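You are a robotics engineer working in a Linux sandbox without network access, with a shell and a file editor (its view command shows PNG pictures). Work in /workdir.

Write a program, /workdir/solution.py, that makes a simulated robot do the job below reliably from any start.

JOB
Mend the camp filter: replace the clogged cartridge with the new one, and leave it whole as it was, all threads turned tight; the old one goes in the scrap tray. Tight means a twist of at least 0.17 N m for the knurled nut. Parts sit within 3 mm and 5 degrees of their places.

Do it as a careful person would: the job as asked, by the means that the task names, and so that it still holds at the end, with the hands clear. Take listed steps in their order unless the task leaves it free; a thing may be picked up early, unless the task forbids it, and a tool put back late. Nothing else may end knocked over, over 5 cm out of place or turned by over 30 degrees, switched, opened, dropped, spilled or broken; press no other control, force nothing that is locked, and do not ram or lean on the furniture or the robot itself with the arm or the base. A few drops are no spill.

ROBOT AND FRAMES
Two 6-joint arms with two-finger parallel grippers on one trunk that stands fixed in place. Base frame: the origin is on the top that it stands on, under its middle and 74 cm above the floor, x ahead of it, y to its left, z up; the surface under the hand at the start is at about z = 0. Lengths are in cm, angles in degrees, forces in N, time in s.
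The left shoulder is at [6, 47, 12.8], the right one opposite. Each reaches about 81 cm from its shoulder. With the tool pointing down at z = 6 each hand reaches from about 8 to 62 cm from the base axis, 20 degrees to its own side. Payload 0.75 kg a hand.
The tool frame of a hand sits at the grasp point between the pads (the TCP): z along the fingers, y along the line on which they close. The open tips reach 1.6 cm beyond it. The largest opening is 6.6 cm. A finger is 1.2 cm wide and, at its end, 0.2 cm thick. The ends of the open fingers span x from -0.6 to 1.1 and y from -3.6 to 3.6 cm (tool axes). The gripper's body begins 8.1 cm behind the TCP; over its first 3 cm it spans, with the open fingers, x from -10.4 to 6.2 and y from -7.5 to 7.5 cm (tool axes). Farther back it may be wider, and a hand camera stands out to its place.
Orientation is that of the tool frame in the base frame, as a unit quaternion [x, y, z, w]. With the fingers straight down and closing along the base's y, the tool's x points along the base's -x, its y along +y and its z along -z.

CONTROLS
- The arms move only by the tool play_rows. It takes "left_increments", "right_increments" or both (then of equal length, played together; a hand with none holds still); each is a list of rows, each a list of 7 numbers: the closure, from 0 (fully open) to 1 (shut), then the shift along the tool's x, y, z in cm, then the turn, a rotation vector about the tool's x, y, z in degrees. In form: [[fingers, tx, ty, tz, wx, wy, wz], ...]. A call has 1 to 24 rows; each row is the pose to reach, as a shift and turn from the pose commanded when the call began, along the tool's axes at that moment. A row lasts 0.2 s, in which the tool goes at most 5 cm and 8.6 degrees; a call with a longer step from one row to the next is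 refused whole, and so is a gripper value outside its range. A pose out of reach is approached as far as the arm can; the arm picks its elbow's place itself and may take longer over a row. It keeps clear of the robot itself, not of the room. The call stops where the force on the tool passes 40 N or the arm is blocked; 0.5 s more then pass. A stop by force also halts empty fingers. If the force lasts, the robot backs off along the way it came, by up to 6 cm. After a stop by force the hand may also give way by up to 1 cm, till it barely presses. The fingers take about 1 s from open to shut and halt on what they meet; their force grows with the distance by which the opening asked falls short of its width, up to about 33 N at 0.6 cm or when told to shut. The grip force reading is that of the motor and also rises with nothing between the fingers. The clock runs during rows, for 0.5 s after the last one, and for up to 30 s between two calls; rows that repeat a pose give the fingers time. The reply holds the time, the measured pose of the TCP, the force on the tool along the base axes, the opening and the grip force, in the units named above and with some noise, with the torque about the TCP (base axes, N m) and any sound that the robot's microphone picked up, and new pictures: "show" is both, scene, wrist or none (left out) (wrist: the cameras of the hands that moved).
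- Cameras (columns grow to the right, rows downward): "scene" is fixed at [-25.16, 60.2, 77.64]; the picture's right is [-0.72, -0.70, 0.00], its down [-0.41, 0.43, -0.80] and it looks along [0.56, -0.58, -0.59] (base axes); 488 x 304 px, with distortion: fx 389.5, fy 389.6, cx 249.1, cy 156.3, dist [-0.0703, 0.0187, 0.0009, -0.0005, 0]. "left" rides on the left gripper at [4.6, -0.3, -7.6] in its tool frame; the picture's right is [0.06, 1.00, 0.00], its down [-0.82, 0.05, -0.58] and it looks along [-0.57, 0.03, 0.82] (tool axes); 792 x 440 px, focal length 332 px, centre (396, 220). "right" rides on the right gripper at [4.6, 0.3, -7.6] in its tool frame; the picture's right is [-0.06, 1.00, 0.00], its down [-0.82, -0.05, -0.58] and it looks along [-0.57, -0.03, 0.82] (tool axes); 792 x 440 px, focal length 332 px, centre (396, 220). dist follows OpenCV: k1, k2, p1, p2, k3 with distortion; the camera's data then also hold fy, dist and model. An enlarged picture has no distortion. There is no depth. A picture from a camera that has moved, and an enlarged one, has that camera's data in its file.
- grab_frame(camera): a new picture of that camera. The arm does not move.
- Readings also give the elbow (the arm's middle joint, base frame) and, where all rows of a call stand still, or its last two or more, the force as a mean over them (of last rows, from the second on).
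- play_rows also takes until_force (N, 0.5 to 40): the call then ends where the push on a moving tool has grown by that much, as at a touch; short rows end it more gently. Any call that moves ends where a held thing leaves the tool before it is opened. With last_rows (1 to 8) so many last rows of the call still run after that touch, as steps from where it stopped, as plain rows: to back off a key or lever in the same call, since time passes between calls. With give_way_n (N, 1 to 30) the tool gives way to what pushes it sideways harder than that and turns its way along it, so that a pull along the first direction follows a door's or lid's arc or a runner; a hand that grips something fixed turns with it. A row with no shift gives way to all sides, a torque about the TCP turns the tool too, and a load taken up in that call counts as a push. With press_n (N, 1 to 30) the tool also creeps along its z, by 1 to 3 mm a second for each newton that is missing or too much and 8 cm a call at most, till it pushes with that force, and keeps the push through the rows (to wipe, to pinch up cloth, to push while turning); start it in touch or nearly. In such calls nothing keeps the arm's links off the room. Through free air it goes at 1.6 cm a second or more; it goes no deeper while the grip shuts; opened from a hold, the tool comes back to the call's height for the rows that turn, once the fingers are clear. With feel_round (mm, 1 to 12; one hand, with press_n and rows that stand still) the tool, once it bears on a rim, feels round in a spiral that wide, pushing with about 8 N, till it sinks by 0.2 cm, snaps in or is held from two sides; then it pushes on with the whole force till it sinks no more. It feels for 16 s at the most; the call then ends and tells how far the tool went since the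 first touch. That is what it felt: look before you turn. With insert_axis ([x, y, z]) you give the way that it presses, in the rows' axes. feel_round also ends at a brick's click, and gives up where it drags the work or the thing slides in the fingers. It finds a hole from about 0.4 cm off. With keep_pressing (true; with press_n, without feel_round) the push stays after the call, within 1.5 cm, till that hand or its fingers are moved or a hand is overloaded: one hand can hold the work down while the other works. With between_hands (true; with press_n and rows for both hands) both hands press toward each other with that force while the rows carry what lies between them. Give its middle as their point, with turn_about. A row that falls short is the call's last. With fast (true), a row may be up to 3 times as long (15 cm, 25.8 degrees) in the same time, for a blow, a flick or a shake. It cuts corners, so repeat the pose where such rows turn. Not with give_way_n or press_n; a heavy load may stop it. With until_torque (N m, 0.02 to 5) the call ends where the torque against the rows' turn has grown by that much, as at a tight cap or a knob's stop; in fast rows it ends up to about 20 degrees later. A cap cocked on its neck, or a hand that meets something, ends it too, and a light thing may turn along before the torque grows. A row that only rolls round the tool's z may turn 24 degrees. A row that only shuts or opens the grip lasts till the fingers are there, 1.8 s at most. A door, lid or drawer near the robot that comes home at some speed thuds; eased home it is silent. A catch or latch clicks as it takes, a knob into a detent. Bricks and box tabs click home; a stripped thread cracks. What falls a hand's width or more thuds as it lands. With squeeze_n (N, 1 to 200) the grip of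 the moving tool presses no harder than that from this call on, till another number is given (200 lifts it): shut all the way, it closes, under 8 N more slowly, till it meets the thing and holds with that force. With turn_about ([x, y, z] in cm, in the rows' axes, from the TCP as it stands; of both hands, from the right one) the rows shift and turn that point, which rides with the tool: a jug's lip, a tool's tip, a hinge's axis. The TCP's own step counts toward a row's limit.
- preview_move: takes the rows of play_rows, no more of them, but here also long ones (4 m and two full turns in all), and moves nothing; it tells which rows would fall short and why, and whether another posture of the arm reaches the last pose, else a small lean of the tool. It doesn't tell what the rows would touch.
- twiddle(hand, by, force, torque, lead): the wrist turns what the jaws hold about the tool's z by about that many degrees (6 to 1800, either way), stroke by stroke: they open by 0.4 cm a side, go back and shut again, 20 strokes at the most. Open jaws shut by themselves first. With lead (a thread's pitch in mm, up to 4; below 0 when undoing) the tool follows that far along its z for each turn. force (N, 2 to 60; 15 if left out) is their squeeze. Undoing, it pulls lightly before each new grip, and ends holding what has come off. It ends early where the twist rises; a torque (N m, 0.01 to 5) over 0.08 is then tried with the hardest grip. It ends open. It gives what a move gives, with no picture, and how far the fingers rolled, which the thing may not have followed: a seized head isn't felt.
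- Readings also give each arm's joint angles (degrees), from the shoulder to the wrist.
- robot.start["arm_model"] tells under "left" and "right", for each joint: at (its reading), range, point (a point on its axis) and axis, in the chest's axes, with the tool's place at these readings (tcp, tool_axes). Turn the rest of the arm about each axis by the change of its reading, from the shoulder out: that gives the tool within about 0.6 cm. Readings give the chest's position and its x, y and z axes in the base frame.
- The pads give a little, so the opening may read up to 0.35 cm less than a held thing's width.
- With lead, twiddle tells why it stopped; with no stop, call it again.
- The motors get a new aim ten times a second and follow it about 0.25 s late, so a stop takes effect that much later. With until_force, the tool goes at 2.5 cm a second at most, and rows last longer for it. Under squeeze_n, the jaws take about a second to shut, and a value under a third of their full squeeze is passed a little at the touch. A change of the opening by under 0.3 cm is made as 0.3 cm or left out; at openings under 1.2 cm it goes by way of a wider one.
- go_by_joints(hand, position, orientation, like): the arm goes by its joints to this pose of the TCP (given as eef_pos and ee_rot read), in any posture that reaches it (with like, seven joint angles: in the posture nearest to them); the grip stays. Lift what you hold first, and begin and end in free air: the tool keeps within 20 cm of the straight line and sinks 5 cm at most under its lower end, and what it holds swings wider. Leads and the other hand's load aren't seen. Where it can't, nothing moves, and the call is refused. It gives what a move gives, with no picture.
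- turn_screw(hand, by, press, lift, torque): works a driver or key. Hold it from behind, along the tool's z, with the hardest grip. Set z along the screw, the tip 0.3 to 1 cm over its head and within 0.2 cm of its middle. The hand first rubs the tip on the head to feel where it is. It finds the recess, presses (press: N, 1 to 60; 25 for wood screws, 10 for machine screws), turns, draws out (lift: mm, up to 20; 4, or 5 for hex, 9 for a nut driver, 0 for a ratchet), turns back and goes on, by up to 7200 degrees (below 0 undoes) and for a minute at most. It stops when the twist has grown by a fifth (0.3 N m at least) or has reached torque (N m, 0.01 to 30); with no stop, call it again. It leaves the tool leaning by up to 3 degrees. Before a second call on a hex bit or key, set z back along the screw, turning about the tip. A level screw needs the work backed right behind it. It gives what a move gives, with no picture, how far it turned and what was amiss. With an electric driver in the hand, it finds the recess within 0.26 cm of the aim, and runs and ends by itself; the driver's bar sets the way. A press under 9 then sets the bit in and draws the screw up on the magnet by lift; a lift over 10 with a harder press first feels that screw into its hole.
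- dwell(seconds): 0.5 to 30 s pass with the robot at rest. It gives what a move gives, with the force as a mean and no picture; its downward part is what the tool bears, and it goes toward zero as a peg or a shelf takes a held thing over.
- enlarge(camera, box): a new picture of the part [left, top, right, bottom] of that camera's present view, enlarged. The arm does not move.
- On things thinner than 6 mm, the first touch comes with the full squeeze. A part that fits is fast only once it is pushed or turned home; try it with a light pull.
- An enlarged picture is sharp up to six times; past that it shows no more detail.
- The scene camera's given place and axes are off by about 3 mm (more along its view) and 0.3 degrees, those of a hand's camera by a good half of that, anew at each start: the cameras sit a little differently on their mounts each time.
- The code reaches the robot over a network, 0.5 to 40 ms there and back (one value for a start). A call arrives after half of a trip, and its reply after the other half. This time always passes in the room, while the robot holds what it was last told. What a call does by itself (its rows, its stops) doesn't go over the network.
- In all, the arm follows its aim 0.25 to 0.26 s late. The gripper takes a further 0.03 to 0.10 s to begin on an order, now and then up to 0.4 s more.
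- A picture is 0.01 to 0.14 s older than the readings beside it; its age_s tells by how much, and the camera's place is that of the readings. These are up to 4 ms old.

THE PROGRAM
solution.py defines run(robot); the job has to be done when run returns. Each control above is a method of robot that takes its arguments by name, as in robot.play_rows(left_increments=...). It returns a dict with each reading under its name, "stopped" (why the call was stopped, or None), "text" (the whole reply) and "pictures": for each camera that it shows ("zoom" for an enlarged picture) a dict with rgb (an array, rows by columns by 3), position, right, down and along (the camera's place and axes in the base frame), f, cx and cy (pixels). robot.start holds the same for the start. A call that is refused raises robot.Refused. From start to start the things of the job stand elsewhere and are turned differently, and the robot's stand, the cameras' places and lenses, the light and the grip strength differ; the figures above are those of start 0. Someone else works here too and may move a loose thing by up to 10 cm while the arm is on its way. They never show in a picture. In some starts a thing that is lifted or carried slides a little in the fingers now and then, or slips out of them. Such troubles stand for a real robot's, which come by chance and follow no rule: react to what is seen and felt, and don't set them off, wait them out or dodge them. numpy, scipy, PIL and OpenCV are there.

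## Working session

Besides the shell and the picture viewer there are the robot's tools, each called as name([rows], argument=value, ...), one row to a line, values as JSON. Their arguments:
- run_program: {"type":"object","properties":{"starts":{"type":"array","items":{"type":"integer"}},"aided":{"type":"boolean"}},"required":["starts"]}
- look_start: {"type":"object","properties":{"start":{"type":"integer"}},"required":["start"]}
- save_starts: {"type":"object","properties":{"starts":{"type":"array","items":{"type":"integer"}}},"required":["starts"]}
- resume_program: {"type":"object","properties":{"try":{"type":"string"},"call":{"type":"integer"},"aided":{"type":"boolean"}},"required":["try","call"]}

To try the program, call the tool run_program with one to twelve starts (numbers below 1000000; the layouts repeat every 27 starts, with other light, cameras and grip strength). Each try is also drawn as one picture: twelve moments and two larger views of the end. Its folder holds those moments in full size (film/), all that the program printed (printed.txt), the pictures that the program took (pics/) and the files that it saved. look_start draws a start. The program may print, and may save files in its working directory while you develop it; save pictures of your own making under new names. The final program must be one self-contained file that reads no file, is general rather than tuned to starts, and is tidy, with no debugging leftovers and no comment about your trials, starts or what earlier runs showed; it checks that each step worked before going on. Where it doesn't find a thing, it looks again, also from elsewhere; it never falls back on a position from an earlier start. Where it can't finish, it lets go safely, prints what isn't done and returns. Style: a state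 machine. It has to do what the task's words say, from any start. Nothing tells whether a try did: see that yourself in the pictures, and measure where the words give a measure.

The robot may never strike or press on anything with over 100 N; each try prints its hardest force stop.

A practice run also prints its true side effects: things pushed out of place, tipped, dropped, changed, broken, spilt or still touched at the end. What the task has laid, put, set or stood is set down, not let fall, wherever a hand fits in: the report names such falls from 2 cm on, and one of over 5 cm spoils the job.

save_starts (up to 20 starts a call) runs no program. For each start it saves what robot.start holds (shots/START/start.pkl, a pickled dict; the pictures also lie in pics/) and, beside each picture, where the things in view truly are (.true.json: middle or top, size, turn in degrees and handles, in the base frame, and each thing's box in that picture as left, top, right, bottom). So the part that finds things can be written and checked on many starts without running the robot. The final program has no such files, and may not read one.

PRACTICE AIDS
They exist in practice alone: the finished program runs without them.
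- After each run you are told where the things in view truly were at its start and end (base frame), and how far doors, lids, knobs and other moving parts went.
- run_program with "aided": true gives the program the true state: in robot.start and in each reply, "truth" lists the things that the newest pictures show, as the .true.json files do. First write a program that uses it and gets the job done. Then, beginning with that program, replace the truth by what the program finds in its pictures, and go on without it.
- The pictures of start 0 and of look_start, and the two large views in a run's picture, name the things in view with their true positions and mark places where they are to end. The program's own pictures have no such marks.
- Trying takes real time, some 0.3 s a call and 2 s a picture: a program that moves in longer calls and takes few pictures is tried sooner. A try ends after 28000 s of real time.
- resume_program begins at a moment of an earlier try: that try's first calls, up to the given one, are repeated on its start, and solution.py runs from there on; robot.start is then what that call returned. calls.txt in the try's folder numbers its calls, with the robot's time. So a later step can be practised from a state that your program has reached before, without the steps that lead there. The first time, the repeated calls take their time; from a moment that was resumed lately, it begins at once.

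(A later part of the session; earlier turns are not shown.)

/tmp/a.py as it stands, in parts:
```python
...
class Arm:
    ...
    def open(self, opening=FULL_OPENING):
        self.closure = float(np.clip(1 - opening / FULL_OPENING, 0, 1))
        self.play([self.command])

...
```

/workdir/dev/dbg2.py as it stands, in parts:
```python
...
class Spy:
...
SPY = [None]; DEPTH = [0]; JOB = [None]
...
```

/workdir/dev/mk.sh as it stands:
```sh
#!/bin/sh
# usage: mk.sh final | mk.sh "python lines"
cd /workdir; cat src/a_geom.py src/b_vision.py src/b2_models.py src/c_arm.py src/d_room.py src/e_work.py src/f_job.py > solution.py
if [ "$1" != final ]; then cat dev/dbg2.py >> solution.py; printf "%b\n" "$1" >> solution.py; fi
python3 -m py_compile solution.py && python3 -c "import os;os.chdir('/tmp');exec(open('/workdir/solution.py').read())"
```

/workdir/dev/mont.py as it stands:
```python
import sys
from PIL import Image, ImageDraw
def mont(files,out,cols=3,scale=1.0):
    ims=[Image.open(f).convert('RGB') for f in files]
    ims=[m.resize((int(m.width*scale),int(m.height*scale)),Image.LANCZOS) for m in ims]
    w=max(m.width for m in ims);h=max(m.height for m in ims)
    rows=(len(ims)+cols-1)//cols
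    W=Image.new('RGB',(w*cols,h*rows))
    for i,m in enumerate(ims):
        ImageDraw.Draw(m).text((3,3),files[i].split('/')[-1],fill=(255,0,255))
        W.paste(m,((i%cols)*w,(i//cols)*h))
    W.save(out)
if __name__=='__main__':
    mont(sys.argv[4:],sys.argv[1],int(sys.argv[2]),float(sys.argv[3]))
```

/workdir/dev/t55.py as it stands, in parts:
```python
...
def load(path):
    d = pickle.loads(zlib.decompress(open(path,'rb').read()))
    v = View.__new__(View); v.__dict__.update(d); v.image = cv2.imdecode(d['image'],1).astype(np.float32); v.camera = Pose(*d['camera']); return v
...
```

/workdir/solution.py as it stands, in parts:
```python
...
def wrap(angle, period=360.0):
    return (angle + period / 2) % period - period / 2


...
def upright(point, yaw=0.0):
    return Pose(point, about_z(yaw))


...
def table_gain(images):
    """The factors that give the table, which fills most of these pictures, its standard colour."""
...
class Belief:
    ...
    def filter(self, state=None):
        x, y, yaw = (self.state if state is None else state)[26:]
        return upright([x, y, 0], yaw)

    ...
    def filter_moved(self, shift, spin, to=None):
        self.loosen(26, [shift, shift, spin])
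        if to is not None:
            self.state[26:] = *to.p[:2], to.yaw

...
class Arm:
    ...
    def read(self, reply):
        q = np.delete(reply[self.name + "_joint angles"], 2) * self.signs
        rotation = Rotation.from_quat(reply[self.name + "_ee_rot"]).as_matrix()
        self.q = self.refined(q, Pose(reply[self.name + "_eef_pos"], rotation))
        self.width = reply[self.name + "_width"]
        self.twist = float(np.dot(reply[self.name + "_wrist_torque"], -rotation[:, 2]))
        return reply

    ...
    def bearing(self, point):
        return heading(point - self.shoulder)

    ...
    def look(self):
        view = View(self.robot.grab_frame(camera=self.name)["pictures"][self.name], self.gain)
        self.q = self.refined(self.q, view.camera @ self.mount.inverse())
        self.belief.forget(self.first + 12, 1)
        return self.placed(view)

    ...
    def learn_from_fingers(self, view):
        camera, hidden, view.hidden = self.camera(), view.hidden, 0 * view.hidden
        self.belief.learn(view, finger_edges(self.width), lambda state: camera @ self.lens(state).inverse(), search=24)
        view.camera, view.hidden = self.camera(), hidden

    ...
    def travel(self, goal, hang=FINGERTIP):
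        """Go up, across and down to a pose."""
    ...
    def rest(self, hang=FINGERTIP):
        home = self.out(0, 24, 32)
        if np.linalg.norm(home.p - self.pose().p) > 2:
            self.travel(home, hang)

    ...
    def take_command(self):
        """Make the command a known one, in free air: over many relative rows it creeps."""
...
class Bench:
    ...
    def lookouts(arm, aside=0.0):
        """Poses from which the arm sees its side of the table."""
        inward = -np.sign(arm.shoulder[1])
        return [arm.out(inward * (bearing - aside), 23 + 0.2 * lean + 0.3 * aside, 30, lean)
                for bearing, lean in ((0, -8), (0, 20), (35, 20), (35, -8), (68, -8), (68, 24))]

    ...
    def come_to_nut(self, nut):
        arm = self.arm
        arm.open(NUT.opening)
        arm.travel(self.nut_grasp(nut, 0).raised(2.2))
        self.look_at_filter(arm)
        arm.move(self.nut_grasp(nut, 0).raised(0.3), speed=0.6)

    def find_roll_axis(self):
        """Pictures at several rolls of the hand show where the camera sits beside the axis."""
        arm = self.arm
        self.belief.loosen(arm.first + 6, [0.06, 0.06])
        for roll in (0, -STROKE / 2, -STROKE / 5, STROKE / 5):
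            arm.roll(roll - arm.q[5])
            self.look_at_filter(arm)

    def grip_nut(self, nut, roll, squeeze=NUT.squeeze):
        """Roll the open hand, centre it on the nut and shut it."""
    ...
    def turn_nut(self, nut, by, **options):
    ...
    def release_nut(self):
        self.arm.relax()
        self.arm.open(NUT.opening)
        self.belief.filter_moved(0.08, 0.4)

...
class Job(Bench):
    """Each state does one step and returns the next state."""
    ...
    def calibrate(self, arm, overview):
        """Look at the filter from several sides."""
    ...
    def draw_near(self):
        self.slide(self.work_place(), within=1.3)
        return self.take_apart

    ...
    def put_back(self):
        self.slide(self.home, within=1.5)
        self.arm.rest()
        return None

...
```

```bash
cd /workdir && cp final_v4.py solution.py; grep -v " filter r \|nod \|settled" runs/055_start114/log.txt | cut -c1-170 | head -80
```

```text
[302 416s] take r strainer disc
[302 416s]  close_on r strainer disc 50.28 None
[307 422s]   sees strainer disc True 257/1.00 [-0.   -0.04 13.99] tilt [0. 0.] true [36.6, -14.0, 14.5] tilt 0 err [ 0.74 -0.12 -0.01]
[309 424s]   sees strainer disc True 290/1.00 [ 0.02 -0.04 13.99] tilt [0.01 0.01] true [36.6, -14.0, 14.5] tilt 0 err [ 0.74 -0.1  -0.01]
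[311 426s]   shut 4.3 18.8 F [1.2, 1.6, 8.1]
[313 428s]  sees strainer disc True 237/1.00 [0.25 0.05 1.87] tilt [-0.09 -0.14] true [36.6, -13.9, 15.8] tilt 0 err [ 0.79 -0.1  -0.05]
[314 429s] set_down r strainer disc [ 31.94 -45.2    0.  ] 24.00
[318 435s]  sees strainer disc True 235/0.99 [0.24 0.05 1.88] tilt [-0.14 -0.1 ] true [31.1, -44.8, 4.1] tilt 0 err [ 0.85 -0.36 -0.03]
[325 442s]  sees strainer disc True 256/1.00 [ 31.83 -45.22  -0.06] tilt [0. 0.] true [31.0, -44.9, 0.5] tilt 0 err [ 0.83 -0.32 -0.06]
[326 442s] sees carbon block False 257/0.87 [ 31.83 -45.22   0.  ] tilt [0.01 0.01] true [36.6, -14.0, 13.2] tilt 1 err [ -4.77 -31.22 -11.5 ]
[326 442s] CHECK taken for block False
[328 444s] sees carbon block False 226/0.87 [ 31.83 -45.22   0.  ] tilt [0.01 0.  ] true [36.6, -14.0, 13.2] tilt 1 err [ -4.77 -31.22 -11.5 ]
[328 444s] CHECK taken for block False
[329 444s] == STATE recover 09:47:08
[339 455s] view_filter
[341 458s] is_in_place carbon block
[345 461s]  sees carbon block False 14/0.05 [ 0.   0.  11.6] tilt [-0. -0.] true [36.6, -14.0, 13.2] tilt 1 err [ 0.69 -0.2   0.1 ]
[345 461s]  sees carbon block True 97/0.84 [ 0.05 -0.01 11.57] tilt [0. 0.] true [36.6, -14.0, 13.2] tilt 1 err [ 0.7  -0.15 -0.03]
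[345 461s] find r strainer disc
[348 464s]  spot strainer disc False as 0 0 [ 37.3  -14.15   0.  ] true [31.0, -44.9, 0.5] tilt 0 err [ 6.3  30.75  0.  ]
[350 465s]  spot strainer disc False as 0 0 [ 37.3  -14.15   0.  ] true [31.0, -44.9, 0.5] tilt 0 err [ 6.3  30.75  0.  ]
[352 467s]  spot strainer disc False as 0 0 [ 37.3  -14.15   0.  ] true [31.0, -44.9, 0.5] tilt 0 err [ 6.3  30.75  0.  ]
[354 469s]  spot strainer disc False as 0 0 [ 37.3  -14.15   0.  ] true [31.0, -44.9, 0.5] tilt 0 err [ 6.3  30.75  0.  ]
[356 470s]  spot strainer disc False as 0 0 [ 37.3  -14.15   0.  ] true [31.0, -44.9, 0.5] tilt 0 err [ 6.3  30.75  0.  ]
[358 472s]  spot strainer disc False as 0 0 [ 37.3  -14.15   0.  ] true [31.0, -44.9, 0.5] tilt 0 err [ 6.3  30.75  0.  ]
[360 474s]  spot strainer disc False as 0 0 [ 37.3  -14.15   0.  ] true [31.0, -44.9, 0.5] tilt 0 err [ 6.3  30.75  0.  ]
[362 476s]  spot strainer disc False as 0 0 [ 37.3  -14.15   0.  ] true [31.0, -44.9, 0.5] tilt 0 err [ 6.3  30.75  0.  ]
[364 479s]  spot strainer disc True as 0 154 [ 31.67 -45.37   0.03] true [31.0, -44.9, 0.5] tilt 0 err [ 0.67 -0.47  0.03]
[364 479s]  examine r strainer disc 
[367 481s]   spot strainer disc True as 0 1 [ 31.65 -45.44   0.05] true [31.0, -44.9, 0.5] tilt 0 err [ 0.65 -0.54  0.05]
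[367 481s] == STATE take_apart 09:47:35
[367 481s] take r carbon block
[367 481s]  close_on r carbon block 50.06 None
[371 486s]   sees carbon block True 120/0.85 [ 0.05 -0.01 11.58] tilt [0.01 0.01] true [36.6, -14.0, 13.2] tilt 1 err [ 0.69 -0.15 -0.02]
[373 488s]   sees carbon block True 150/0.84 [ 0.07 -0.   11.55] tilt [0.01 0.02] true [36.6, -14.0, 13.2] tilt 1 err [ 0.7  -0.11 -0.05]
[375 491s]   shut 4.3 19.3 F [3.4, 2.6, 0.4]
[377 492s]  sees carbon block True 82/0.64 [0.33 0.05 2.08] tilt [0.07 0.02] true [36.6, -13.9, 14.5] tilt 0 err [ 0.72 -0.21 -0.04]
[378 494s] set_down r carbon block [ 30.72 -60.16   0.  ] -28.00
[382 501s]  sees carbon block True 127/0.98 [0.33 0.05 2.08] tilt [-0.03  0.03] true [30.0, -59.6, 5.3] tilt 1 err [ 0.67 -0.69 -0.06]
[390 510s]  sees carbon block True 142/0.98 [ 30.58 -60.19  -0.15] tilt [0.01 0.  ] true [30.0, -59.5, 1.6] tilt 0 err [ 0.58 -0.69 -0.15]
[390 510s] == STATE take_apart 09:48:02
[390 510s] take r seal ring
[390 510s]  close_on r seal ring 50.11 None
[395 518s]   sees seal ring True 117/1.00 [-0.02  0.02 10.85] tilt [-0. -0.] true [36.6, -14.0, 11.2] tilt 0 err [ 0.67 -0.18  0.05]
[397 520s]   sees seal ring True 135/1.00 [-0.01  0.03 10.82] tilt [-0. -0.] true [36.6, -14.0, 11.2] tilt 0 err [ 0.67 -0.15  0.02]
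[399 523s]   shut 3.75 6.9 F [0.0, -0.4, 0.3]
[401 525s]  sees seal ring True 102/1.00 [0.24 0.05 1.71] tilt [ 0.   -0.07] true [36.6, -14.0, 13.4] tilt 0 err [ 0.68 -0.13 -0.01]
[402 527s] set_down r seal ring [ 10.51 -21.4    0.  ] 80.00
[405 532s]  sees seal ring True 102/1.00 [0.23 0.05 1.73] tilt [-0.14 -0.18] true [10.0, -21.5, 3.7] tilt 0 err [0.51 0.23 0.29]
[412 540s]  sees seal ring True 120/1.00 [ 10.6  -21.31   0.24] tilt [-0. -0.] true [10.1, -21.5, 0.4] tilt 0 err [0.5  0.19 0.24]
[412 540s] == STATE take_apart 09:48:29
[412 540s] == STATE take_out_old 09:48:29
```

```bash
cd /workdir && cmp solution.py final_v4.py && grep -c "development only" solution.py
```

```text
0
```

run_program(starts=[400,401,402,403,404,405,406,407,408,409,410,411], aided=false)

```text
start 400: the program ran to its end; ended at 1113 s after 868 calls; force stops 0; side effects: none; picture: runs/056_start400/film.png
truly, at the start (base frame, cm): new cartridge middle [45.3, -18.9, 4.3], turned -64.0 degrees; seal ring middle [32.0, -5.0, 11.2], turned -90.0 degrees; carbon block middle [32.0, -5.0, 13.2], turned -90.0 degrees; strainer disc middle [32.0, -5.0, 14.5], turned -90.0 degrees; filter dome middle [32.0, -5.0, 10.0], turned -90.0 degrees; yoke bar middle [32.0, -5.0, 17.5], turned -90.0 degrees; knurled nut middle [32.0, 0.2, 18.8], turned -90.0 degrees; knurled nut middle [32.0, -10.2, 18.8], turned -90.0 degrees; clogged cartridge middle [32.0, -5.0, 8.1], turned -90.0 degrees; scrap top [33.0, 22.0, 0.4], turned -90.0 degrees; filter base middle [32.0, -5.0, 9.4], turned -90.0 degrees; scrap tray middle [33.0, 22.0, 1.3], turned -90.0 degrees; filter leaflet middle [57.0, 8.1, 13.3], turned -85.0 degrees
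truly, at the end (base frame, cm): new cartridge middle [32.3, -5.1, 8.1], turned 76.0 degrees; seal ring middle [32.3, -5.1, 11.2], turned -91.0 degrees; carbon block middle [32.3, -5.2, 13.2], turned -93.0 degrees; strainer disc middle [32.2, -5.1, 14.5], turned -93.0 degrees; filter dome middle [32.3, -5.1, 10.0], turned -91.0 degrees; yoke bar middle [32.4, -5.0, 17.5], turned -91.0 degrees; knurled nut middle [32.4, 0.1, 18.9], turned 139.0 degrees; knurled nut middle [32.3, -10.3, 18.8], turned -2.0 degrees; clogged cartridge middle [33.0, 22.2, 4.7], turned -130.0 degrees; scrap top [33.0, 22.0, 0.4], turned -90.0 degrees; scrap tray middle [33.0, 22.0, 1.3], turned -90.0 degrees

start 401: the program ran to its end; ended at 1160 s after 912 calls; force stops 0; side effects: none; picture: runs/056_start401/film.png
truly, at the start (base frame, cm): new cartridge middle [23.3, -17.7, 4.3], turned -155.0 degrees; carbon block middle [27.0, 0.0, 13.2], turned -90.0 degrees; strainer disc middle [27.0, 0.0, 14.5], turned -90.0 degrees; filter dome middle [27.0, 0.0, 10.0], turned -90.0 degrees; yoke bar middle [27.0, 0.0, 17.5], turned -90.0 degrees; knurled nut middle [27.0, 5.2, 18.8], turned -90.0 degrees; knurled nut middle [27.0, -5.2, 18.8], turned -90.0 degrees; clogged cartridge middle [27.0, 0.0, 8.1], turned -90.0 degrees; scrap top [28.0, 27.0, 0.4], turned -90.0 degrees; filter base middle [27.0, 0.0, 9.4], turned -90.0 degrees; scrap tray middle [28.0, 27.0, 1.3], turned -90.0 degrees; filter leaflet middle [56.1, 29.8, 13.3], turned -83.0 degrees
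truly, at the end (base frame, cm): new cartridge middle [28.7, 0.1, 8.1], turned 134.0 degrees; carbon block middle [28.7, 0.0, 13.2], turned -91.0 degrees; strainer disc middle [28.7, 0.0, 14.5], turned -90.0 degrees; filter dome middle [28.7, 0.1, 10.0], turned -92.0 degrees; yoke bar middle [28.7, 0.0, 17.5], turned -91.0 degrees; knurled nut middle [28.8, 5.3, 18.9], turned 149.0 degrees; knurled nut middle [28.6, -5.1, 18.8], turned 68.0 degrees; clogged cartridge middle [27.8, 26.8, 4.7], turned -35.0 degrees; scrap top [28.0, 27.0, 0.4], turned -90.0 degrees; scrap tray middle [28.0, 27.0, 1.3], turned -90.0 degrees; filter leaflet middle [56.1, 29.8, 13.3], turned -83.0 degrees

start 402: the program ran to its end; ended at 1079 s after 860 calls; force stops 0; side effects: none; picture: runs/056_start402/film.png
truly, at the start (base frame, cm): new cartridge middle [16.2, -9.1, 4.3], turned 71.0 degrees; seal ring middle [32.0, -5.0, 11.2], turned -90.0 degrees; carbon block middle [32.0, -5.0, 13.2], turned -90.0 degrees; strainer disc middle [32.0, -5.0, 14.5], turned -90.0 degrees; filter dome middle [32.0, -5.0, 10.0], turned -90.0 degrees; yoke bar middle [32.0, -5.0, 17.5], turned -90.0 degrees; knurled nut middle [32.0, 0.2, 18.8], turned -90.0 degrees; knurled nut middle [32.0, -10.2, 18.8], turned -90.0 degrees; clogged cartridge middle [32.0, -5.0, 8.1], turned -90.0 degrees; scrap top [33.0, 22.0, 0.4], turned -90.0 degrees; filter base middle [32.0, -5.0, 9.4], turned -90.0 degrees; scrap tray middle [33.0, 22.0, 1.3], turned -90.0 degrees; filter leaflet middle [57.5, 27.7, 13.3], turned -74.0 degrees
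truly, at the end (base frame, cm): new cartridge middle [32.4, -4.7, 8.1], turned 53.0 degrees; carbon block middle [32.4, -4.7, 13.2], turned -90.0 degrees; strainer disc middle [32.4, -4.7, 14.5], turned -90.0 degrees; filter dome middle [32.3, -4.7, 10.0], turned -90.0 degrees; yoke bar middle [32.5, -4.7, 17.5], turned -90.0 degrees; knurled nut middle [32.4, 0.5, 18.9], turned -175.0 degrees; knurled nut middle [32.4, -9.9, 18.8], turned 65.0 degrees; clogged cartridge middle [32.7, 22.0, 4.7], turned -2.0 degrees; scrap top [33.0, 22.0, 0.4], turned -90.0 degrees; scrap tray middle [33.0, 22.0, 1.3], turned -90.0 degrees; filter leaflet middle [57.5, 27.7, 13.3], turned -74.0 degrees
Setback: the yoke is not under the hand

start 403: the program ran to its end; ended at 1165 s after 895 calls; force stops 0; side effects: none; picture: runs/056_start403/film.png
truly, at the start (base frame, cm): new cartridge middle [32.1, -14.6, 4.3], turned 177.0 degrees; carbon block middle [27.0, 5.0, 13.2], turned -90.0 degrees; strainer disc middle [27.0, 5.0, 14.5], turned -90.0 degrees; filter dome middle [27.0, 5.0, 10.0], turned -90.0 degrees; yoke bar middle [27.0, 5.0, 17.5], turned -90.0 degrees; knurled nut middle [27.0, 10.2, 18.8], turned -90.0 degrees; knurled nut middle [27.0, -0.2, 18.8], turned -90.0 degrees; clogged cartridge middle [27.0, 5.0, 8.1], turned -90.0 degrees; scrap top [28.0, 32.0, 0.4], turned -90.0 degrees; filter base middle [27.0, 5.0, 9.4], turned -90.0 degrees; scrap tray middle [28.0, 32.0, 1.3], turned -90.0 degrees; filter leaflet middle [53.3, 34.8, 13.3], turned -106.0 degrees
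truly, at the end (base frame, cm): new cartridge middle [28.0, 5.0, 8.1], turned -179.0 degrees; carbon block middle [28.0, 4.9, 13.2], turned -91.0 degrees; strainer disc middle [28.0, 4.9, 14.5], turned -91.0 degrees; filter dome middle [28.0, 5.0, 10.0], turned -92.0 degrees; yoke bar middle [28.0, 5.1, 17.5], turned -91.0 degrees; knurled nut middle [28.0, 10.3, 18.9], turned -172.0 degrees; knurled nut middle [27.8, -0.1, 18.8], turned 75.0 degrees; clogged cartridge middle [27.8, 32.0, 4.7], turned -47.0 degrees; scrap top [28.0, 32.0, 0.4], turned -90.0 degrees; scrap tray middle [28.0, 32.0, 1.3], turned -90.0 degrees; filter leaflet middle [53.3, 34.8, 13.3], turned -106.0 degrees

start 404: the program ran to its end; ended at 1074 s after 849 calls; force stops 0; side effects: none; picture: runs/056_start404/film.png
truly, at the start (base frame, cm): new cartridge middle [24.1, -17.2, 4.3], turned 161.0 degrees; carbon block middle [37.0, -10.0, 13.2], turned -90.0 degrees; strainer disc middle [37.0, -10.0, 14.5], turned -90.0 degrees; filter dome middle [37.0, -10.0, 10.0], turned -90.0 degrees; yoke bar middle [37.0, -10.0, 17.5], turned -90.0 degrees; knurled nut middle [37.0, -4.8, 18.8], turned -90.0 degrees; knurled nut middle [37.0, -15.2, 18.8], turned -90.0 degrees; clogged cartridge middle [37.0, -10.0, 8.1], turned -90.0 degrees; scrap top [38.0, 17.0, 0.4], turned -90.0 degrees; filter base middle [37.0, -10.0, 9.4], turned -90.0 degrees; scrap tray middle [38.0, 17.0, 1.3], turned -90.0 degrees
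truly, at the end (base frame, cm): new cartridge middle [36.7, -10.3, 8.1], turned 37.0 degrees; seal ring middle [36.8, -10.3, 11.2], turned -91.0 degrees; carbon block middle [36.7, -10.3, 13.2], turned -132.0 degrees; strainer disc middle [36.7, -10.3, 14.5], turned -132.0 degrees; filter dome middle [36.8, -10.2, 10.0], turned -92.0 degrees; yoke bar middle [36.7, -10.3, 17.5], turned -92.0 degrees; knurled nut middle [36.8, -5.0, 18.9], turned 143.0 degrees; knurled nut middle [36.6, -15.4, 18.8], turned 62.0 degrees; clogged cartridge middle [38.0, 16.8, 4.7], turned -57.0 degrees; scrap tray middle [38.0, 17.0, 1.3], turned -90.0 degrees

start 405: the program ran to its end; ended at 1064 s after 811 calls; force stops 0; side effects: none; picture: runs/056_start405/film.png
truly, at the start (base frame, cm): new cartridge middle [27.3, -34.5, 4.3], turned -44.0 degrees; carbon block middle [22.0, -10.0, 13.2], turned -90.0 degrees; strainer disc middle [22.0, -10.0, 14.5], turned -90.0 degrees; filter dome middle [22.0, -10.0, 10.0], turned -90.0 degrees; yoke bar middle [22.0, -10.0, 17.5], turned -90.0 degrees; knurled nut middle [22.0, -4.8, 18.8], turned -90.0 degrees; knurled nut middle [22.0, -15.2, 18.8], turned -90.0 degrees; clogged cartridge middle [22.0, -10.0, 8.1], turned -90.0 degrees; scrap top [23.0, 17.0, 0.4], turned -90.0 degrees; filter base middle [22.0, -10.0, 9.4], turned -90.0 degrees; scrap tray middle [23.0, 17.0, 1.3], turned -90.0 degrees
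truly, at the end (base frame, cm): new cartridge middle [21.8, -10.1, 8.1], turned -17.0 degrees; seal ring middle [21.9, -10.1, 11.2], turned -88.0 degrees; carbon block middle [21.8, -10.2, 13.2], turned -88.0 degrees; strainer disc middle [21.9, -10.2, 14.5], turned -89.0 degrees; filter dome middle [21.8, -10.2, 10.0], turned -89.0 degrees; yoke bar middle [21.8, -10.0, 17.5], turned -89.0 degrees; knurled nut middle [21.8, -4.9, 18.9], turned 169.0 degrees; knurled nut middle [21.9, -15.3, 18.8], turned 65.0 degrees; clogged cartridge middle [23.3, 17.1, 4.7], turned -43.0 degrees; scrap top [23.0, 17.0, 0.4], turned -90.0 degrees; scrap tray middle [23.0, 17.0, 1.3], turned -90.0 degrees

start 406: the program ran to its end; ended at 1048 s after 809 calls; force stops 0; side effects: none; picture: runs/056_start406/film.png
truly, at the start (base frame, cm): new cartridge middle [30.4, -37.2, 4.3], turned 25.0 degrees; carbon block middle [22.0, -10.0, 13.2], turned -90.0 degrees; strainer disc middle [22.0, -10.0, 14.5], turned -90.0 degrees; filter dome middle [22.0, -10.0, 10.0], turned -90.0 degrees; yoke bar middle [22.0, -10.0, 17.5], turned -90.0 degrees; knurled nut middle [22.0, -4.8, 18.8], turned -90.0 degrees; knurled nut middle [22.0, -15.2, 18.8], turned -90.0 degrees; clogged cartridge middle [22.0, -10.0, 8.1], turned -90.0 degrees; scrap top [23.0, 17.0, 0.4], turned -90.0 degrees; filter base middle [22.0, -10.0, 9.4], turned -90.0 degrees; filter leaflet middle [46.9, 18.0, 13.3], turned -72.0 degrees; scrap tray middle [23.0, 17.0, 1.3], turned -90.0 degrees
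truly, at the end (base frame, cm): new cartridge middle [22.0, -9.9, 8.1], turned 59.0 degrees; seal ring middle [22.0, -10.0, 11.2], turned -111.0 degrees; carbon block middle [22.0, -9.9, 13.2], turned -92.0 degrees; strainer disc middle [22.0, -9.9, 14.5], turned -92.0 degrees; filter dome middle [22.0, -9.8, 10.0], turned -92.0 degrees; yoke bar middle [22.0, -10.0, 17.5], turned -90.0 degrees; knurled nut middle [22.0, -4.7, 18.9], turned -177.0 degrees; knurled nut middle [21.9, -15.1, 18.8], turned 76.0 degrees; clogged cartridge middle [23.0, 17.2, 4.7], turned -48.0 degrees; scrap top [23.0, 17.0, 0.4], turned -90.0 degrees; filter leaflet middle [46.9, 18.0, 13.3], turned -72.0 degrees; scrap tray middle [23.0, 17.0, 1.3], turned -90.0 degrees

start 407: the program ran to its end; ended at 1131 s after 869 calls; force stops 0; side effects: none; picture: runs/056_start407/film.png
truly, at the start (base frame, cm): new cartridge middle [32.2, -15.5, 4.3], turned -122.0 degrees; carbon block middle [32.0, 5.0, 13.2], turned -90.0 degrees; strainer disc middle [32.0, 5.0, 14.5], turned -90.0 degrees; filter dome middle [32.0, 5.0, 10.0], turned -90.0 degrees; yoke bar middle [32.0, 5.0, 17.5], turned -90.0 degrees; knurled nut middle [32.0, 10.2, 18.8], turned -90.0 degrees; knurled nut middle [32.0, -0.2, 18.8], turned -90.0 degrees; clogged cartridge middle [32.0, 5.0, 8.1], turned -90.0 degrees; scrap top [33.0, 32.0, 0.4], turned -90.0 degrees; filter base middle [32.0, 5.0, 9.4], turned -90.0 degrees; scrap tray middle [33.0, 32.0, 1.3], turned -90.0 degrees; filter leaflet middle [57.4, 27.6, 13.3], turned -84.0 degrees
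truly, at the end (base frame, cm): new cartridge middle [33.6, 4.6, 8.1], turned -96.0 degrees; carbon block middle [33.6, 4.5, 13.2], turned -91.0 degrees; strainer disc middle [33.7, 4.5, 14.5], turned -91.0 degrees; filter dome middle [33.7, 4.6, 10.0], turned -92.0 degrees; yoke bar middle [33.6, 4.5, 17.5], turned -92.0 degrees; knurled nut middle [33.8, 9.8, 18.9], turned 172.0 degrees; knurled nut middle [33.5, -0.6, 18.8], turned 44.0 degrees; clogged cartridge middle [32.8, 32.0, 4.7], turned -47.0 degrees; scrap top [33.0, 32.0, 0.4], turned -90.0 degrees; scrap tray middle [33.0, 32.0, 1.3], turned -90.0 degrees; filter leaflet middle [57.4, 27.6, 13.3], turned -84.0 degrees

start 408: the program ran to its end; ended at 1133 s after 862 calls; force stops 0; side effects: none; picture: runs/056_start408/film.png
truly, at the start (base frame, cm): new cartridge middle [31.0, -32.4, 4.3], turned -147.0 degrees; carbon block middle [27.0, -5.0, 13.2], turned -90.0 degrees; strainer disc middle [27.0, -5.0, 14.5], turned -90.0 degrees; filter dome middle [27.0, -5.0, 10.0], turned -90.0 degrees; yoke bar middle [27.0, -5.0, 17.5], turned -90.0 degrees; knurled nut middle [27.0, 0.2, 18.8], turned -90.0 degrees; knurled nut middle [27.0, -10.2, 18.8], turned -90.0 degrees; clogged cartridge middle [27.0, -5.0, 8.1], turned -90.0 degrees; scrap top [28.0, 22.0, 0.4], turned -90.0 degrees; filter base middle [27.0, -5.0, 9.4], turned -90.0 degrees; scrap tray middle [28.0, 22.0, 1.3], turned -90.0 degrees
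truly, at the end (base frame, cm): new cartridge middle [27.0, -4.5, 8.1], turned -121.0 degrees; carbon block middle [27.1, -4.5, 13.2], turned -90.0 degrees; strainer disc middle [27.2, -4.4, 14.5], turned -90.0 degrees; filter dome middle [27.0, -4.6, 10.0], turned -91.0 degrees; yoke bar middle [27.1, -4.4, 17.5], turned -91.0 degrees; knurled nut middle [27.1, 0.7, 18.9], turned -180.0 degrees; knurled nut middle [26.9, -9.7, 18.8], turned 41.0 degrees; clogged cartridge middle [28.1, 22.2, 4.7], turned -19.0 degrees; scrap top [28.0, 22.0, 0.4], turned -90.0 degrees; scrap tray middle [28.0, 22.0, 1.3], turned -90.0 degrees

start 409: the program ran to its end; ended at 1247 s after 942 calls; force stops 0; side effects: none; picture: runs/056_start409/film.png
truly, at the start (base frame, cm): new cartridge middle [15.3, -13.3, 4.3], turned -98.0 degrees; carbon block middle [22.0, 5.0, 13.2], turned -90.0 degrees; strainer disc middle [22.0, 5.0, 14.5], turned -90.0 degrees; filter dome middle [22.0, 5.0, 10.0], turned -90.0 degrees; yoke bar middle [22.0, 5.0, 17.5], turned -90.0 degrees; knurled nut middle [22.0, 10.2, 18.8], turned -90.0 degrees; knurled nut middle [22.0, -0.2, 18.8], turned -90.0 degrees; clogged cartridge middle [22.0, 5.0, 8.1], turned -90.0 degrees; scrap top [23.0, 32.0, 0.4], turned -90.0 degrees; filter leaflet middle [48.8, 31.4, 13.3], turned -84.0 degrees; scrap tray middle [23.0, 32.0, 1.3], turned -90.0 degrees; filter base middle [22.0, 5.0, 9.4], turned -90.0 degrees
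truly, at the end (base frame, cm): new cartridge middle [22.9, 5.0, 8.1], turned -53.0 degrees; carbon block middle [22.9, 5.0, 13.2], turned -91.0 degrees; strainer disc middle [22.9, 5.1, 14.5], turned -91.0 degrees; filter dome middle [22.9, 5.0, 10.0], turned -91.0 degrees; yoke bar middle [22.9, 5.0, 17.5], turned -91.0 degrees; knurled nut middle [23.0, 10.3, 18.9], turned -139.0 degrees; knurled nut middle [22.8, -0.1, 18.8], turned 67.0 degrees; clogged cartridge middle [22.8, 32.3, 4.7], turned -97.0 degrees; scrap top [23.0, 32.0, 0.4], turned -90.0 degrees; filter leaflet middle [48.8, 31.4, 13.3], turned -84.0 degrees; scrap tray middle [23.0, 32.0, 1.3], turned -90.0 degrees

start 410: the program ran to its end; ended at 1183 s after 897 calls; force stops 0; side effects: none; picture: runs/056_start410/film.png
truly, at the start (base frame, cm): new cartridge middle [39.6, -26.6, 4.3], turned 10.0 degrees; carbon block middle [37.0, -10.0, 13.2], turned -90.0 degrees; strainer disc middle [37.0, -10.0, 14.5], turned -90.0 degrees; filter dome middle [37.0, -10.0, 10.0], turned -90.0 degrees; yoke bar middle [37.0, -10.0, 17.5], turned -90.0 degrees; knurled nut middle [37.0, -4.8, 18.8], turned -90.0 degrees; knurled nut middle [37.0, -15.2, 18.8], turned -90.0 degrees; clogged cartridge middle [37.0, -10.0, 8.1], turned -90.0 degrees; scrap top [38.0, 17.0, 0.4], turned -90.0 degrees; filter base middle [37.0, -10.0, 9.4], turned -90.0 degrees; scrap tray middle [38.0, 17.0, 1.3], turned -90.0 degrees
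truly, at the end (base frame, cm): new cartridge middle [37.2, -10.4, 8.1], turned 98.0 degrees; carbon block middle [37.2, -10.5, 13.2], turned -91.0 degrees; strainer disc middle [37.2, -10.5, 14.5], turned -92.0 degrees; filter dome middle [37.1, -10.5, 10.0], turned -92.0 degrees; yoke bar middle [37.1, -10.4, 17.5], turned -91.0 degrees; knurled nut middle [37.3, -5.2, 18.9], turned 178.0 degrees; knurled nut middle [37.0, -15.6, 18.8], turned 41.0 degrees; clogged cartridge middle [37.7, 17.2, 4.7], turned -57.0 degrees; scrap top [38.0, 17.0, 0.4], turned -90.0 degrees; scrap tray middle [38.0, 17.0, 1.3], turned -90.0 degrees

start 411: the program ran to its end; ended at 1153 s after 905 calls; force stops 1, the hardest at 40 N; side effects: none; picture: runs/056_start411/film.png
truly, at the start (base frame, cm): new cartridge middle [30.4, -24.0, 4.3], turned -118.0 degrees; seal ring middle [37.0, -5.0, 11.2], turned -90.0 degrees; carbon block middle [37.0, -5.0, 13.2], turned -90.0 degrees; strainer disc middle [37.0, -5.0, 14.5], turned -90.0 degrees; filter dome middle [37.0, -5.0, 10.0], turned -90.0 degrees; yoke bar middle [37.0, -5.0, 17.5], turned -90.0 degrees; knurled nut middle [37.0, 0.2, 18.8], turned -90.0 degrees; knurled nut middle [37.0, -10.2, 18.8], turned -90.0 degrees; clogged cartridge middle [37.0, -5.0, 8.1], turned -90.0 degrees; scrap top [38.0, 22.0, 0.4], turned -90.0 degrees; filter base middle [37.0, -5.0, 9.4], turned -90.0 degrees; scrap tray middle [38.0, 22.0, 1.3], turned -90.0 degrees; filter leaflet middle [62.4, 24.2, 13.3], turned -76.0 degrees
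truly, at the end (base frame, cm): new cartridge middle [36.8, -5.4, 8.1], turned -90.0 degrees; seal ring middle [36.8, -5.4, 11.2], turned -14.0 degrees; carbon block middle [36.8, -5.4, 13.2], turned -90.0 degrees; strainer disc middle [36.8, -5.4, 14.5], turned -90.0 degrees; filter dome middle [36.8, -5.4, 10.0], turned -91.0 degrees; yoke bar middle [36.8, -5.3, 17.5], turned -91.0 degrees; knurled nut middle [36.9, -0.1, 18.9], turned 165.0 degrees; knurled nut middle [36.8, -10.5, 18.8], turned 19.0 degrees; clogged cartridge middle [37.9, 22.3, 4.7], turned -41.0 degrees; scrap top [38.0, 22.0, 0.4], turned -90.0 degrees; scrap tray middle [38.0, 22.0, 1.3], turned -90.0 degrees
Setback: the seal ring is not under the hand
Setback: the right arm was stopped: stopped in row 5 (right hand): the force on the tool passed its limit at 40 N (the readings are from after the stop); the commanded pose is now the measured one
```

```bash
cd /workdir; sed -n 255,270p runs/047_start114/log.txt | cut -c1-200; grep -n -i "stop" runs/056_start411/calls.txt | head; sed -n 1,5p runs/056_start411/calls.txt | cut -c1-300; tail -3 runs/056_start411/calls.txt | cut -c1-300; ls runs/056_start411 runs/056_start411/film; cat /tmp/mont.py
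```

```text
[437 586s] == STATE put_together 01:45:06
[437 586s] take r seal ring
[437 586s]  find r seal ring
[440 591s]   sees seal ring True 45/1.00 [ 10.75 -21.53   0.27] tilt [-0. -0.] true [10.1, -21.7, 0.4] tilt 0 err [0.65 0.17 0.27]
[440 591s]  close_on r seal ring 79.44 0.00
[444 595s]   sees seal ring False 0/0.00 [ 10.75 -21.53   0.27] tilt [-0. -0.] true [7.3, -29.0, 0.4] tilt 0 err [3.45 7.47 0.27]
[444 595s] !! TROUBLE the seal ring is not under the hand close_on < pick < take < put_together
[444 595s] == STATE recover 01:45:11
[454 607s] view_filter
[456 609s]  filter r True 192/0.95 F [ 37.42 -14.03] 85.3 err [ 0.82 -0.03] 0.3 tilt 0 [ 1.46  1.34 -1.32 -4.81 -0.4   2.15 -0.01  0.03 -0.14 -0.23  0.23  0.13 -0.04]
[456 609s] is_in_place new cartridge
[460 614s]  filter r True 426/0.96 F [ 37.25 -14.13] 85.2 err [ 0.65 -0.13] 0.2 tilt 0 [ 1.44  1.17 -1.31 -4.76 -0.25  2.14 -0.01  0.03 -0.14 -0.23  0.23  0.13 -0.19]
[460 614s]  sees new cartridge True 69/0.82 [-0.11  0.05  3.83] tilt [0.05 0.05] true [36.6, -14.1, 8.1] tilt 0 err [ 0.59 -0.13  0.03]
[460 614s] == STATE put_together 01:45:21
[460 614s] take r seal ring
[460 614s]  find r seal ring
1 0.8 s go_by_joints
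2 1.5 s play_rows
3 4.9 s play_rows
4 5.6 s go_by_joints
5 6.3 s play_rows
903 1150.5 s play_rows
904 1150.5 s grab_frame
905 1153.3 s play_rows
runs/056_start411:
calls.txt
film
film.png
pics
printed.txt
solution.py

runs/056_start411/film:
00_0s.png
01_35s.png
02_81s.png
03_118s.png
04_194s.png
05_270s.png
06_415s.png
07_569s.png
08_701s.png
09_820s.png
10_1014s.png
11_1153s.png
import sys, cv2, numpy as np
run, out, ids = sys.argv[1], sys.argv[2], sys.argv[3:]
ims=[]
for i in ids:
    im=cv2.imread(f'/workdir/runs/{run}/pics/{i}_right.png'); im=cv2.resize(im,(528,293),interpolation=cv2.INTER_AREA)
    cv2.putText(im,i,(5,20),0,0.7,(0,255,255),2); ims.append(im)
while len(ims)%3: ims.append(ims[0]*0)
cv2.imwrite(out,np.vstack([np.hstack(ims[k:k+3]) for k in range(0,len(ims),3)]))
```

View /workdir/runs/056_start411/film.png

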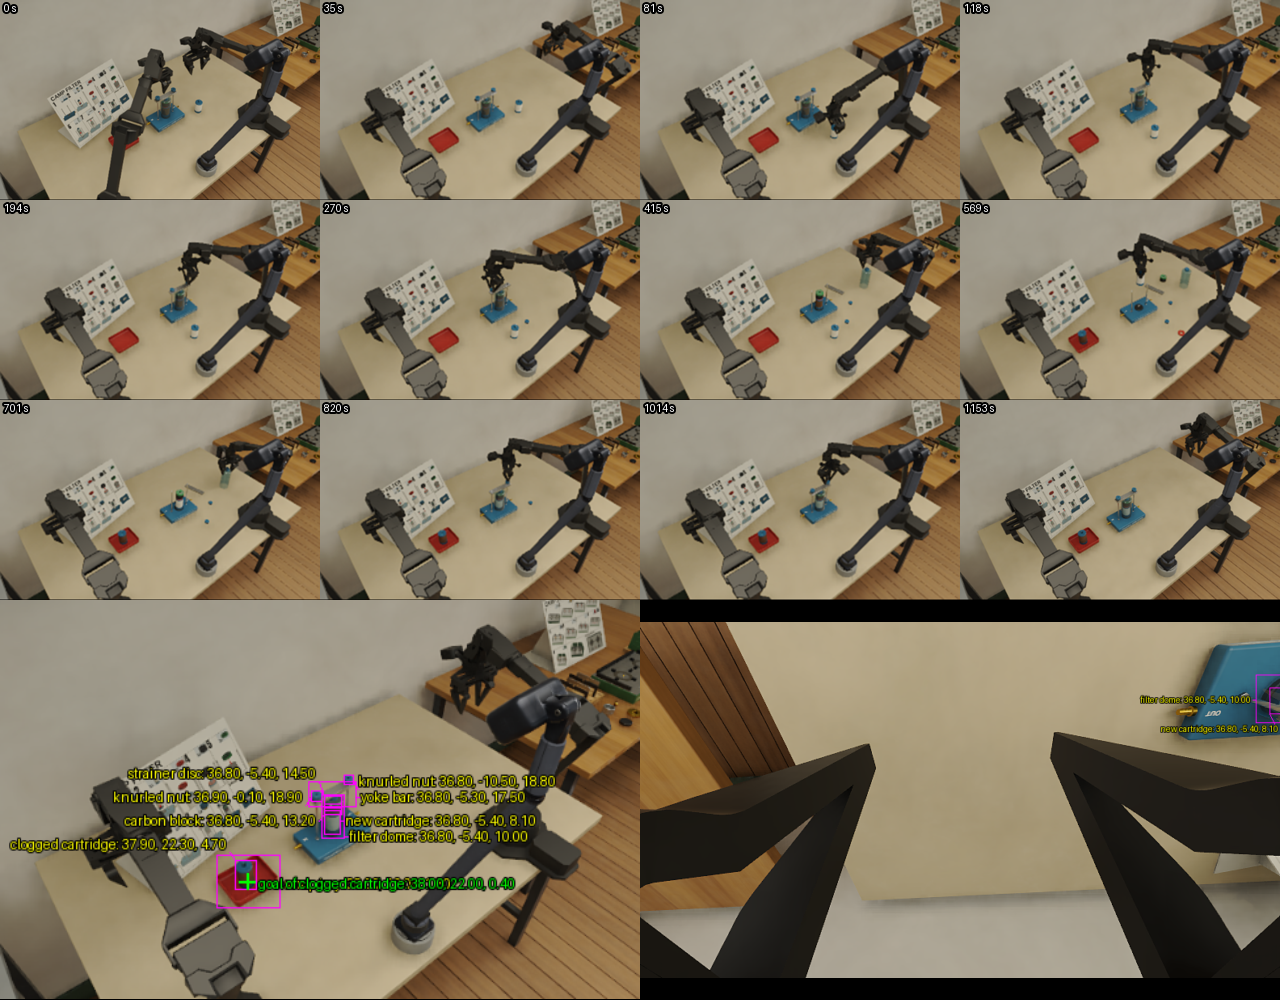

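```bash
cd /workdir && grep -n go_by runs/056_start411/calls.txt | awk -F: '{printf "%s; ", $2}' | sed 's/ s go_by_joints//g'; echo; ls runs/056_start411/pics | grep png | tr '\n' ' ' | sed 's/_right.png//g' | cut -c1-2500; echo; cat runs/056_start411/pics/$(ls runs/056_start411/pics | grep json | tail -1)
```

```text
1 0.8; 4 5.6; 62 70.5; 90 111.3; 167 218.7; 245 335.0; 281 384.8; 317 430.6; 354 479.0; 392 529.1; 423 566.6; 453 599.6; 458 606.1; 502 652.8; 535 689.4; 571 728.6; 615 775.7; 642 806.9; 646 811.3; 685 861.5; 721 908.6; 775 991.7; 825 1067.2; 860 1097.9; 888 1123.1; 
000_left.png 000 000_scene.png 009_left.png 012_left.png 014_left.png 016_left.png 019_left.png 021_left.png 023_left.png 026_left.png 028_left.png 031_left.png 034 037 039 041 044 046 048 051 053 056 060 064 067 071 078 086 090 095 097 111 116 119 121 124 126 128 138 146 154 162 170 178 186 200 207 212 216 226 234 243 251 259 266 274 286 293 299 301 305 309 318 324 330 334 338 346 351 353 357 362 371 376 378 382 387 395 401 403 408 412 419 424_left.png 426_left.png 430_left.png 432_left.png 436_left.png 441_left.png 445_left.png 453_left.png 457 461 463 467 469 474 476 487 490 493 497 510 514 517 519 520_zoom.png 524 526 531 533 536 538 547 550 554 558 560 565 567 570 572 578 581 584 589 594 599 601 604 606 611 618 621 625 629 632 636 638 641 645 648 650 652 663 666 671 675 677 681 683 686 688 690 703 707 710 717 720 722 725 743 747 749 754 756 759 761 763 780 783 792 799 808 816 824 835 838 846 854 861 868 875 888 891 923 926 950 955 957 965 

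{"position": [24.32, -22.86, 33.52], "right": [-0.7636, 0.641, 0.078], "down": [0.5298, 0.553, 0.643], "along": [0.369, 0.5322, -0.762], "f": 332.2, "cx": 396.0, "cy": 220.0, "age_s": 0.029}
```

```bash
cd /workdir && python3 - <<'E'
import os
calls=[l.split() for l in open('runs/056_start411/calls.txt')]
pics=sorted(f for f in os.listdir('runs/056_start411/pics') if f.endswith('png') and not f.startswith('000'))
g=[c for c in calls if c[3] in('grab_frame','enlarge')]
print(len(g),len(pics))
for c,p in zip(g,pics):
    if 605<int(c[0])<690 or 440<int(c[0])<470: print(c[0],c[1],p)
E
sed -n 620,648p runs/056_start411/calls.txt | tr '\n' ';'
```

```text
189 189
442 586.3 490_right.png
445 590.7 493_right.png
449 595.0 497_right.png
461 609.0 510_right.png
465 613.2 514_right.png
468 617.4 517_right.png
610 771.3 663_right.png
613 773.9 666_right.png
617 777.9 671_right.png
621 782.7 675_right.png
623 784.5 677_right.png
627 788.4 681_right.png
629 790.8 683_right.png
632 797.0 686_right.png
634 798.5 688_right.png
636 799.4 690_right.png
649 817.4 703_right.png
652 820.0 707_right.png
655 823.6 710_right.png
662 832.7 717_right.png
665 834.6 720_right.png
667 835.9 722_right.png
670 838.6 725_right.png
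687 866.7 743_right.png
620 782.6 s play_rows;621 782.7 s grab_frame;622 784.5 s play_rows;623 784.5 s grab_frame;624 785.5 s play_rows;625 787.0 s play_rows;626 788.3 s play_rows;627 788.4 s grab_frame;628 790.7 s play_rows;629 790.8 s grab_frame;630 796.0 s play_rows;631 797.0 s play_rows;632 797.0 s grab_frame;633 798.4 s play_rows;634 798.5 s grab_frame;635 799.4 s play_rows;636 799.4 s grab_frame;637 801.4 s play_rows;638 802.7 s play_rows;639 803.5 s play_rows;640 804.2 s play_rows;641 806.2 s play_rows;642 806.9 s go_by_joints;643 807.7 s play_rows;644 808.6 s play_rows;645 810.5 s play_rows;646 811.3 s go_by_joints;647 812.2 s play_rows;648 817.4 s play_rows;
```

```bash
cd /workdir && python3 /tmp/mont.py 056_start411 /tmp/m.png 493 497 510 686 688 690 703 707 710
```

```text
(no output)
```

View /tmp/m.png

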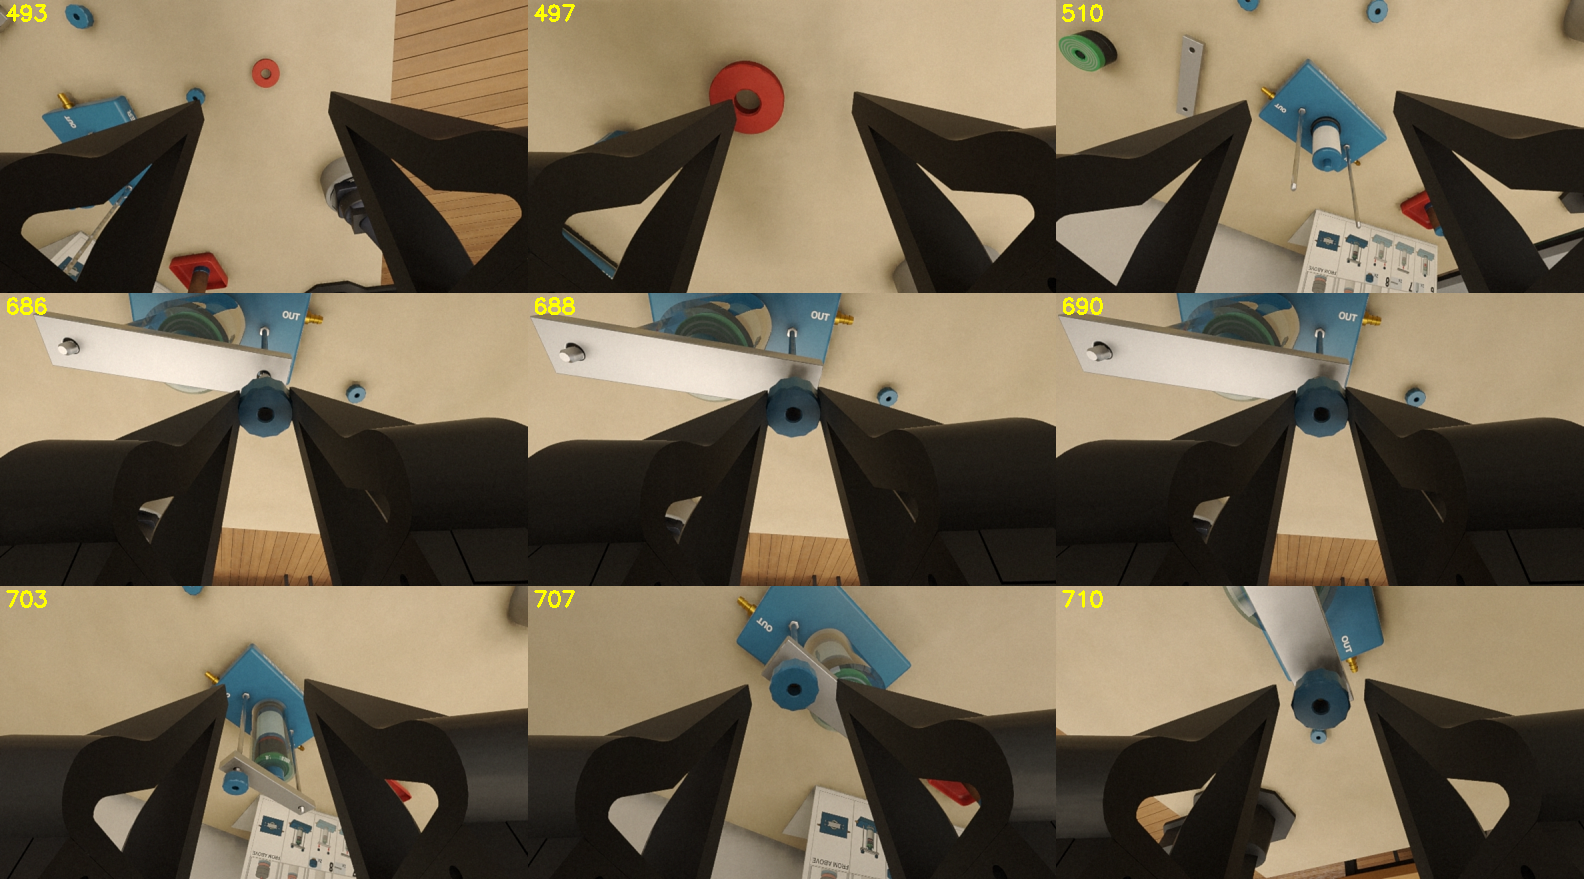

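save_starts(starts=[405,408,411,409])

```text
shots/405: start.pkl, pics/000_scene.true.json, pics/000_right.true.json, pics/000_left.true.json
shots/408: start.pkl, pics/000_scene.true.json, pics/000_right.true.json, pics/000_left.true.json
shots/411: start.pkl, pics/000_scene.true.json, pics/000_right.true.json, pics/000_left.true.json
shots/409: start.pkl, pics/000_scene.true.json, pics/000_right.true.json, pics/000_left.true.json
```

```bash
cd /workdir && cat > dev/x13.py <<'E'

# from the end of a finished try: at what twist does each nut turn on, and back?
def _state(job, nut):
    SPY[0].grab_frame(camera=job.arm.name); T = SPY[0].truth; p = job.pose(nut).p
    return min(T['knurled nut'], key=lambda x: np.linalg.norm(np.array(x['centre'])[:2] - p[:2]))['yaw']
def run(robot):
    SPY[0] = Spy(robot); now = robot.start
    SPY[0].start = pickle.load(open(f'/workdir/shots/{START}/start.pkl', 'rb'))
    job = JOB[0] = Job(SPY[0]); arm = job.arm
    arm.read(now); arm.take_command(); arm.open(); arm.rest()
    views = []
    for lookout in job.lookouts(arm):
        arm.travel(lookout); views.append(arm.look())
    arm.gain = table_gain([v.image for v in views])
    for v in views: v.image *= arm.gain
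    arm.learn_from_fingers(views[-1]); job.calibrate(arm, views)
    pose = job.belief.filter(); bearing = arm.bearing(pose.p)
    job.home = upright(pose.p, bearing + wrap(pose.yaw - bearing, 180)); job.belief.filter_moved(0, 0, to=job.home)
    job.draw_near()
    for nut in job.nuts[::-1]:
        job.come_to_nut(nut)
        if nut is job.nuts[1]: job.find_roll_axis()
        job.grip_nut(nut, -60, squeeze=200); row = [(_state(job, nut), round(arm.twist, 2))]
        for by in (-3, -3, -3, 3, 3, 3, 3):
            job.turn_nut(nut, by); twist = round(arm.twist, 2); row.append((_state(job, nut), twist))
        print(nut.name, '(true yaw, twist):', row)
        job.release_nut()
    job.put_back()
E
dev/mk.sh "KEEP=False; START=411" && cat dev/x13.py >> solution.py; ls shots/411
```

```text
pics
start.pkl
```

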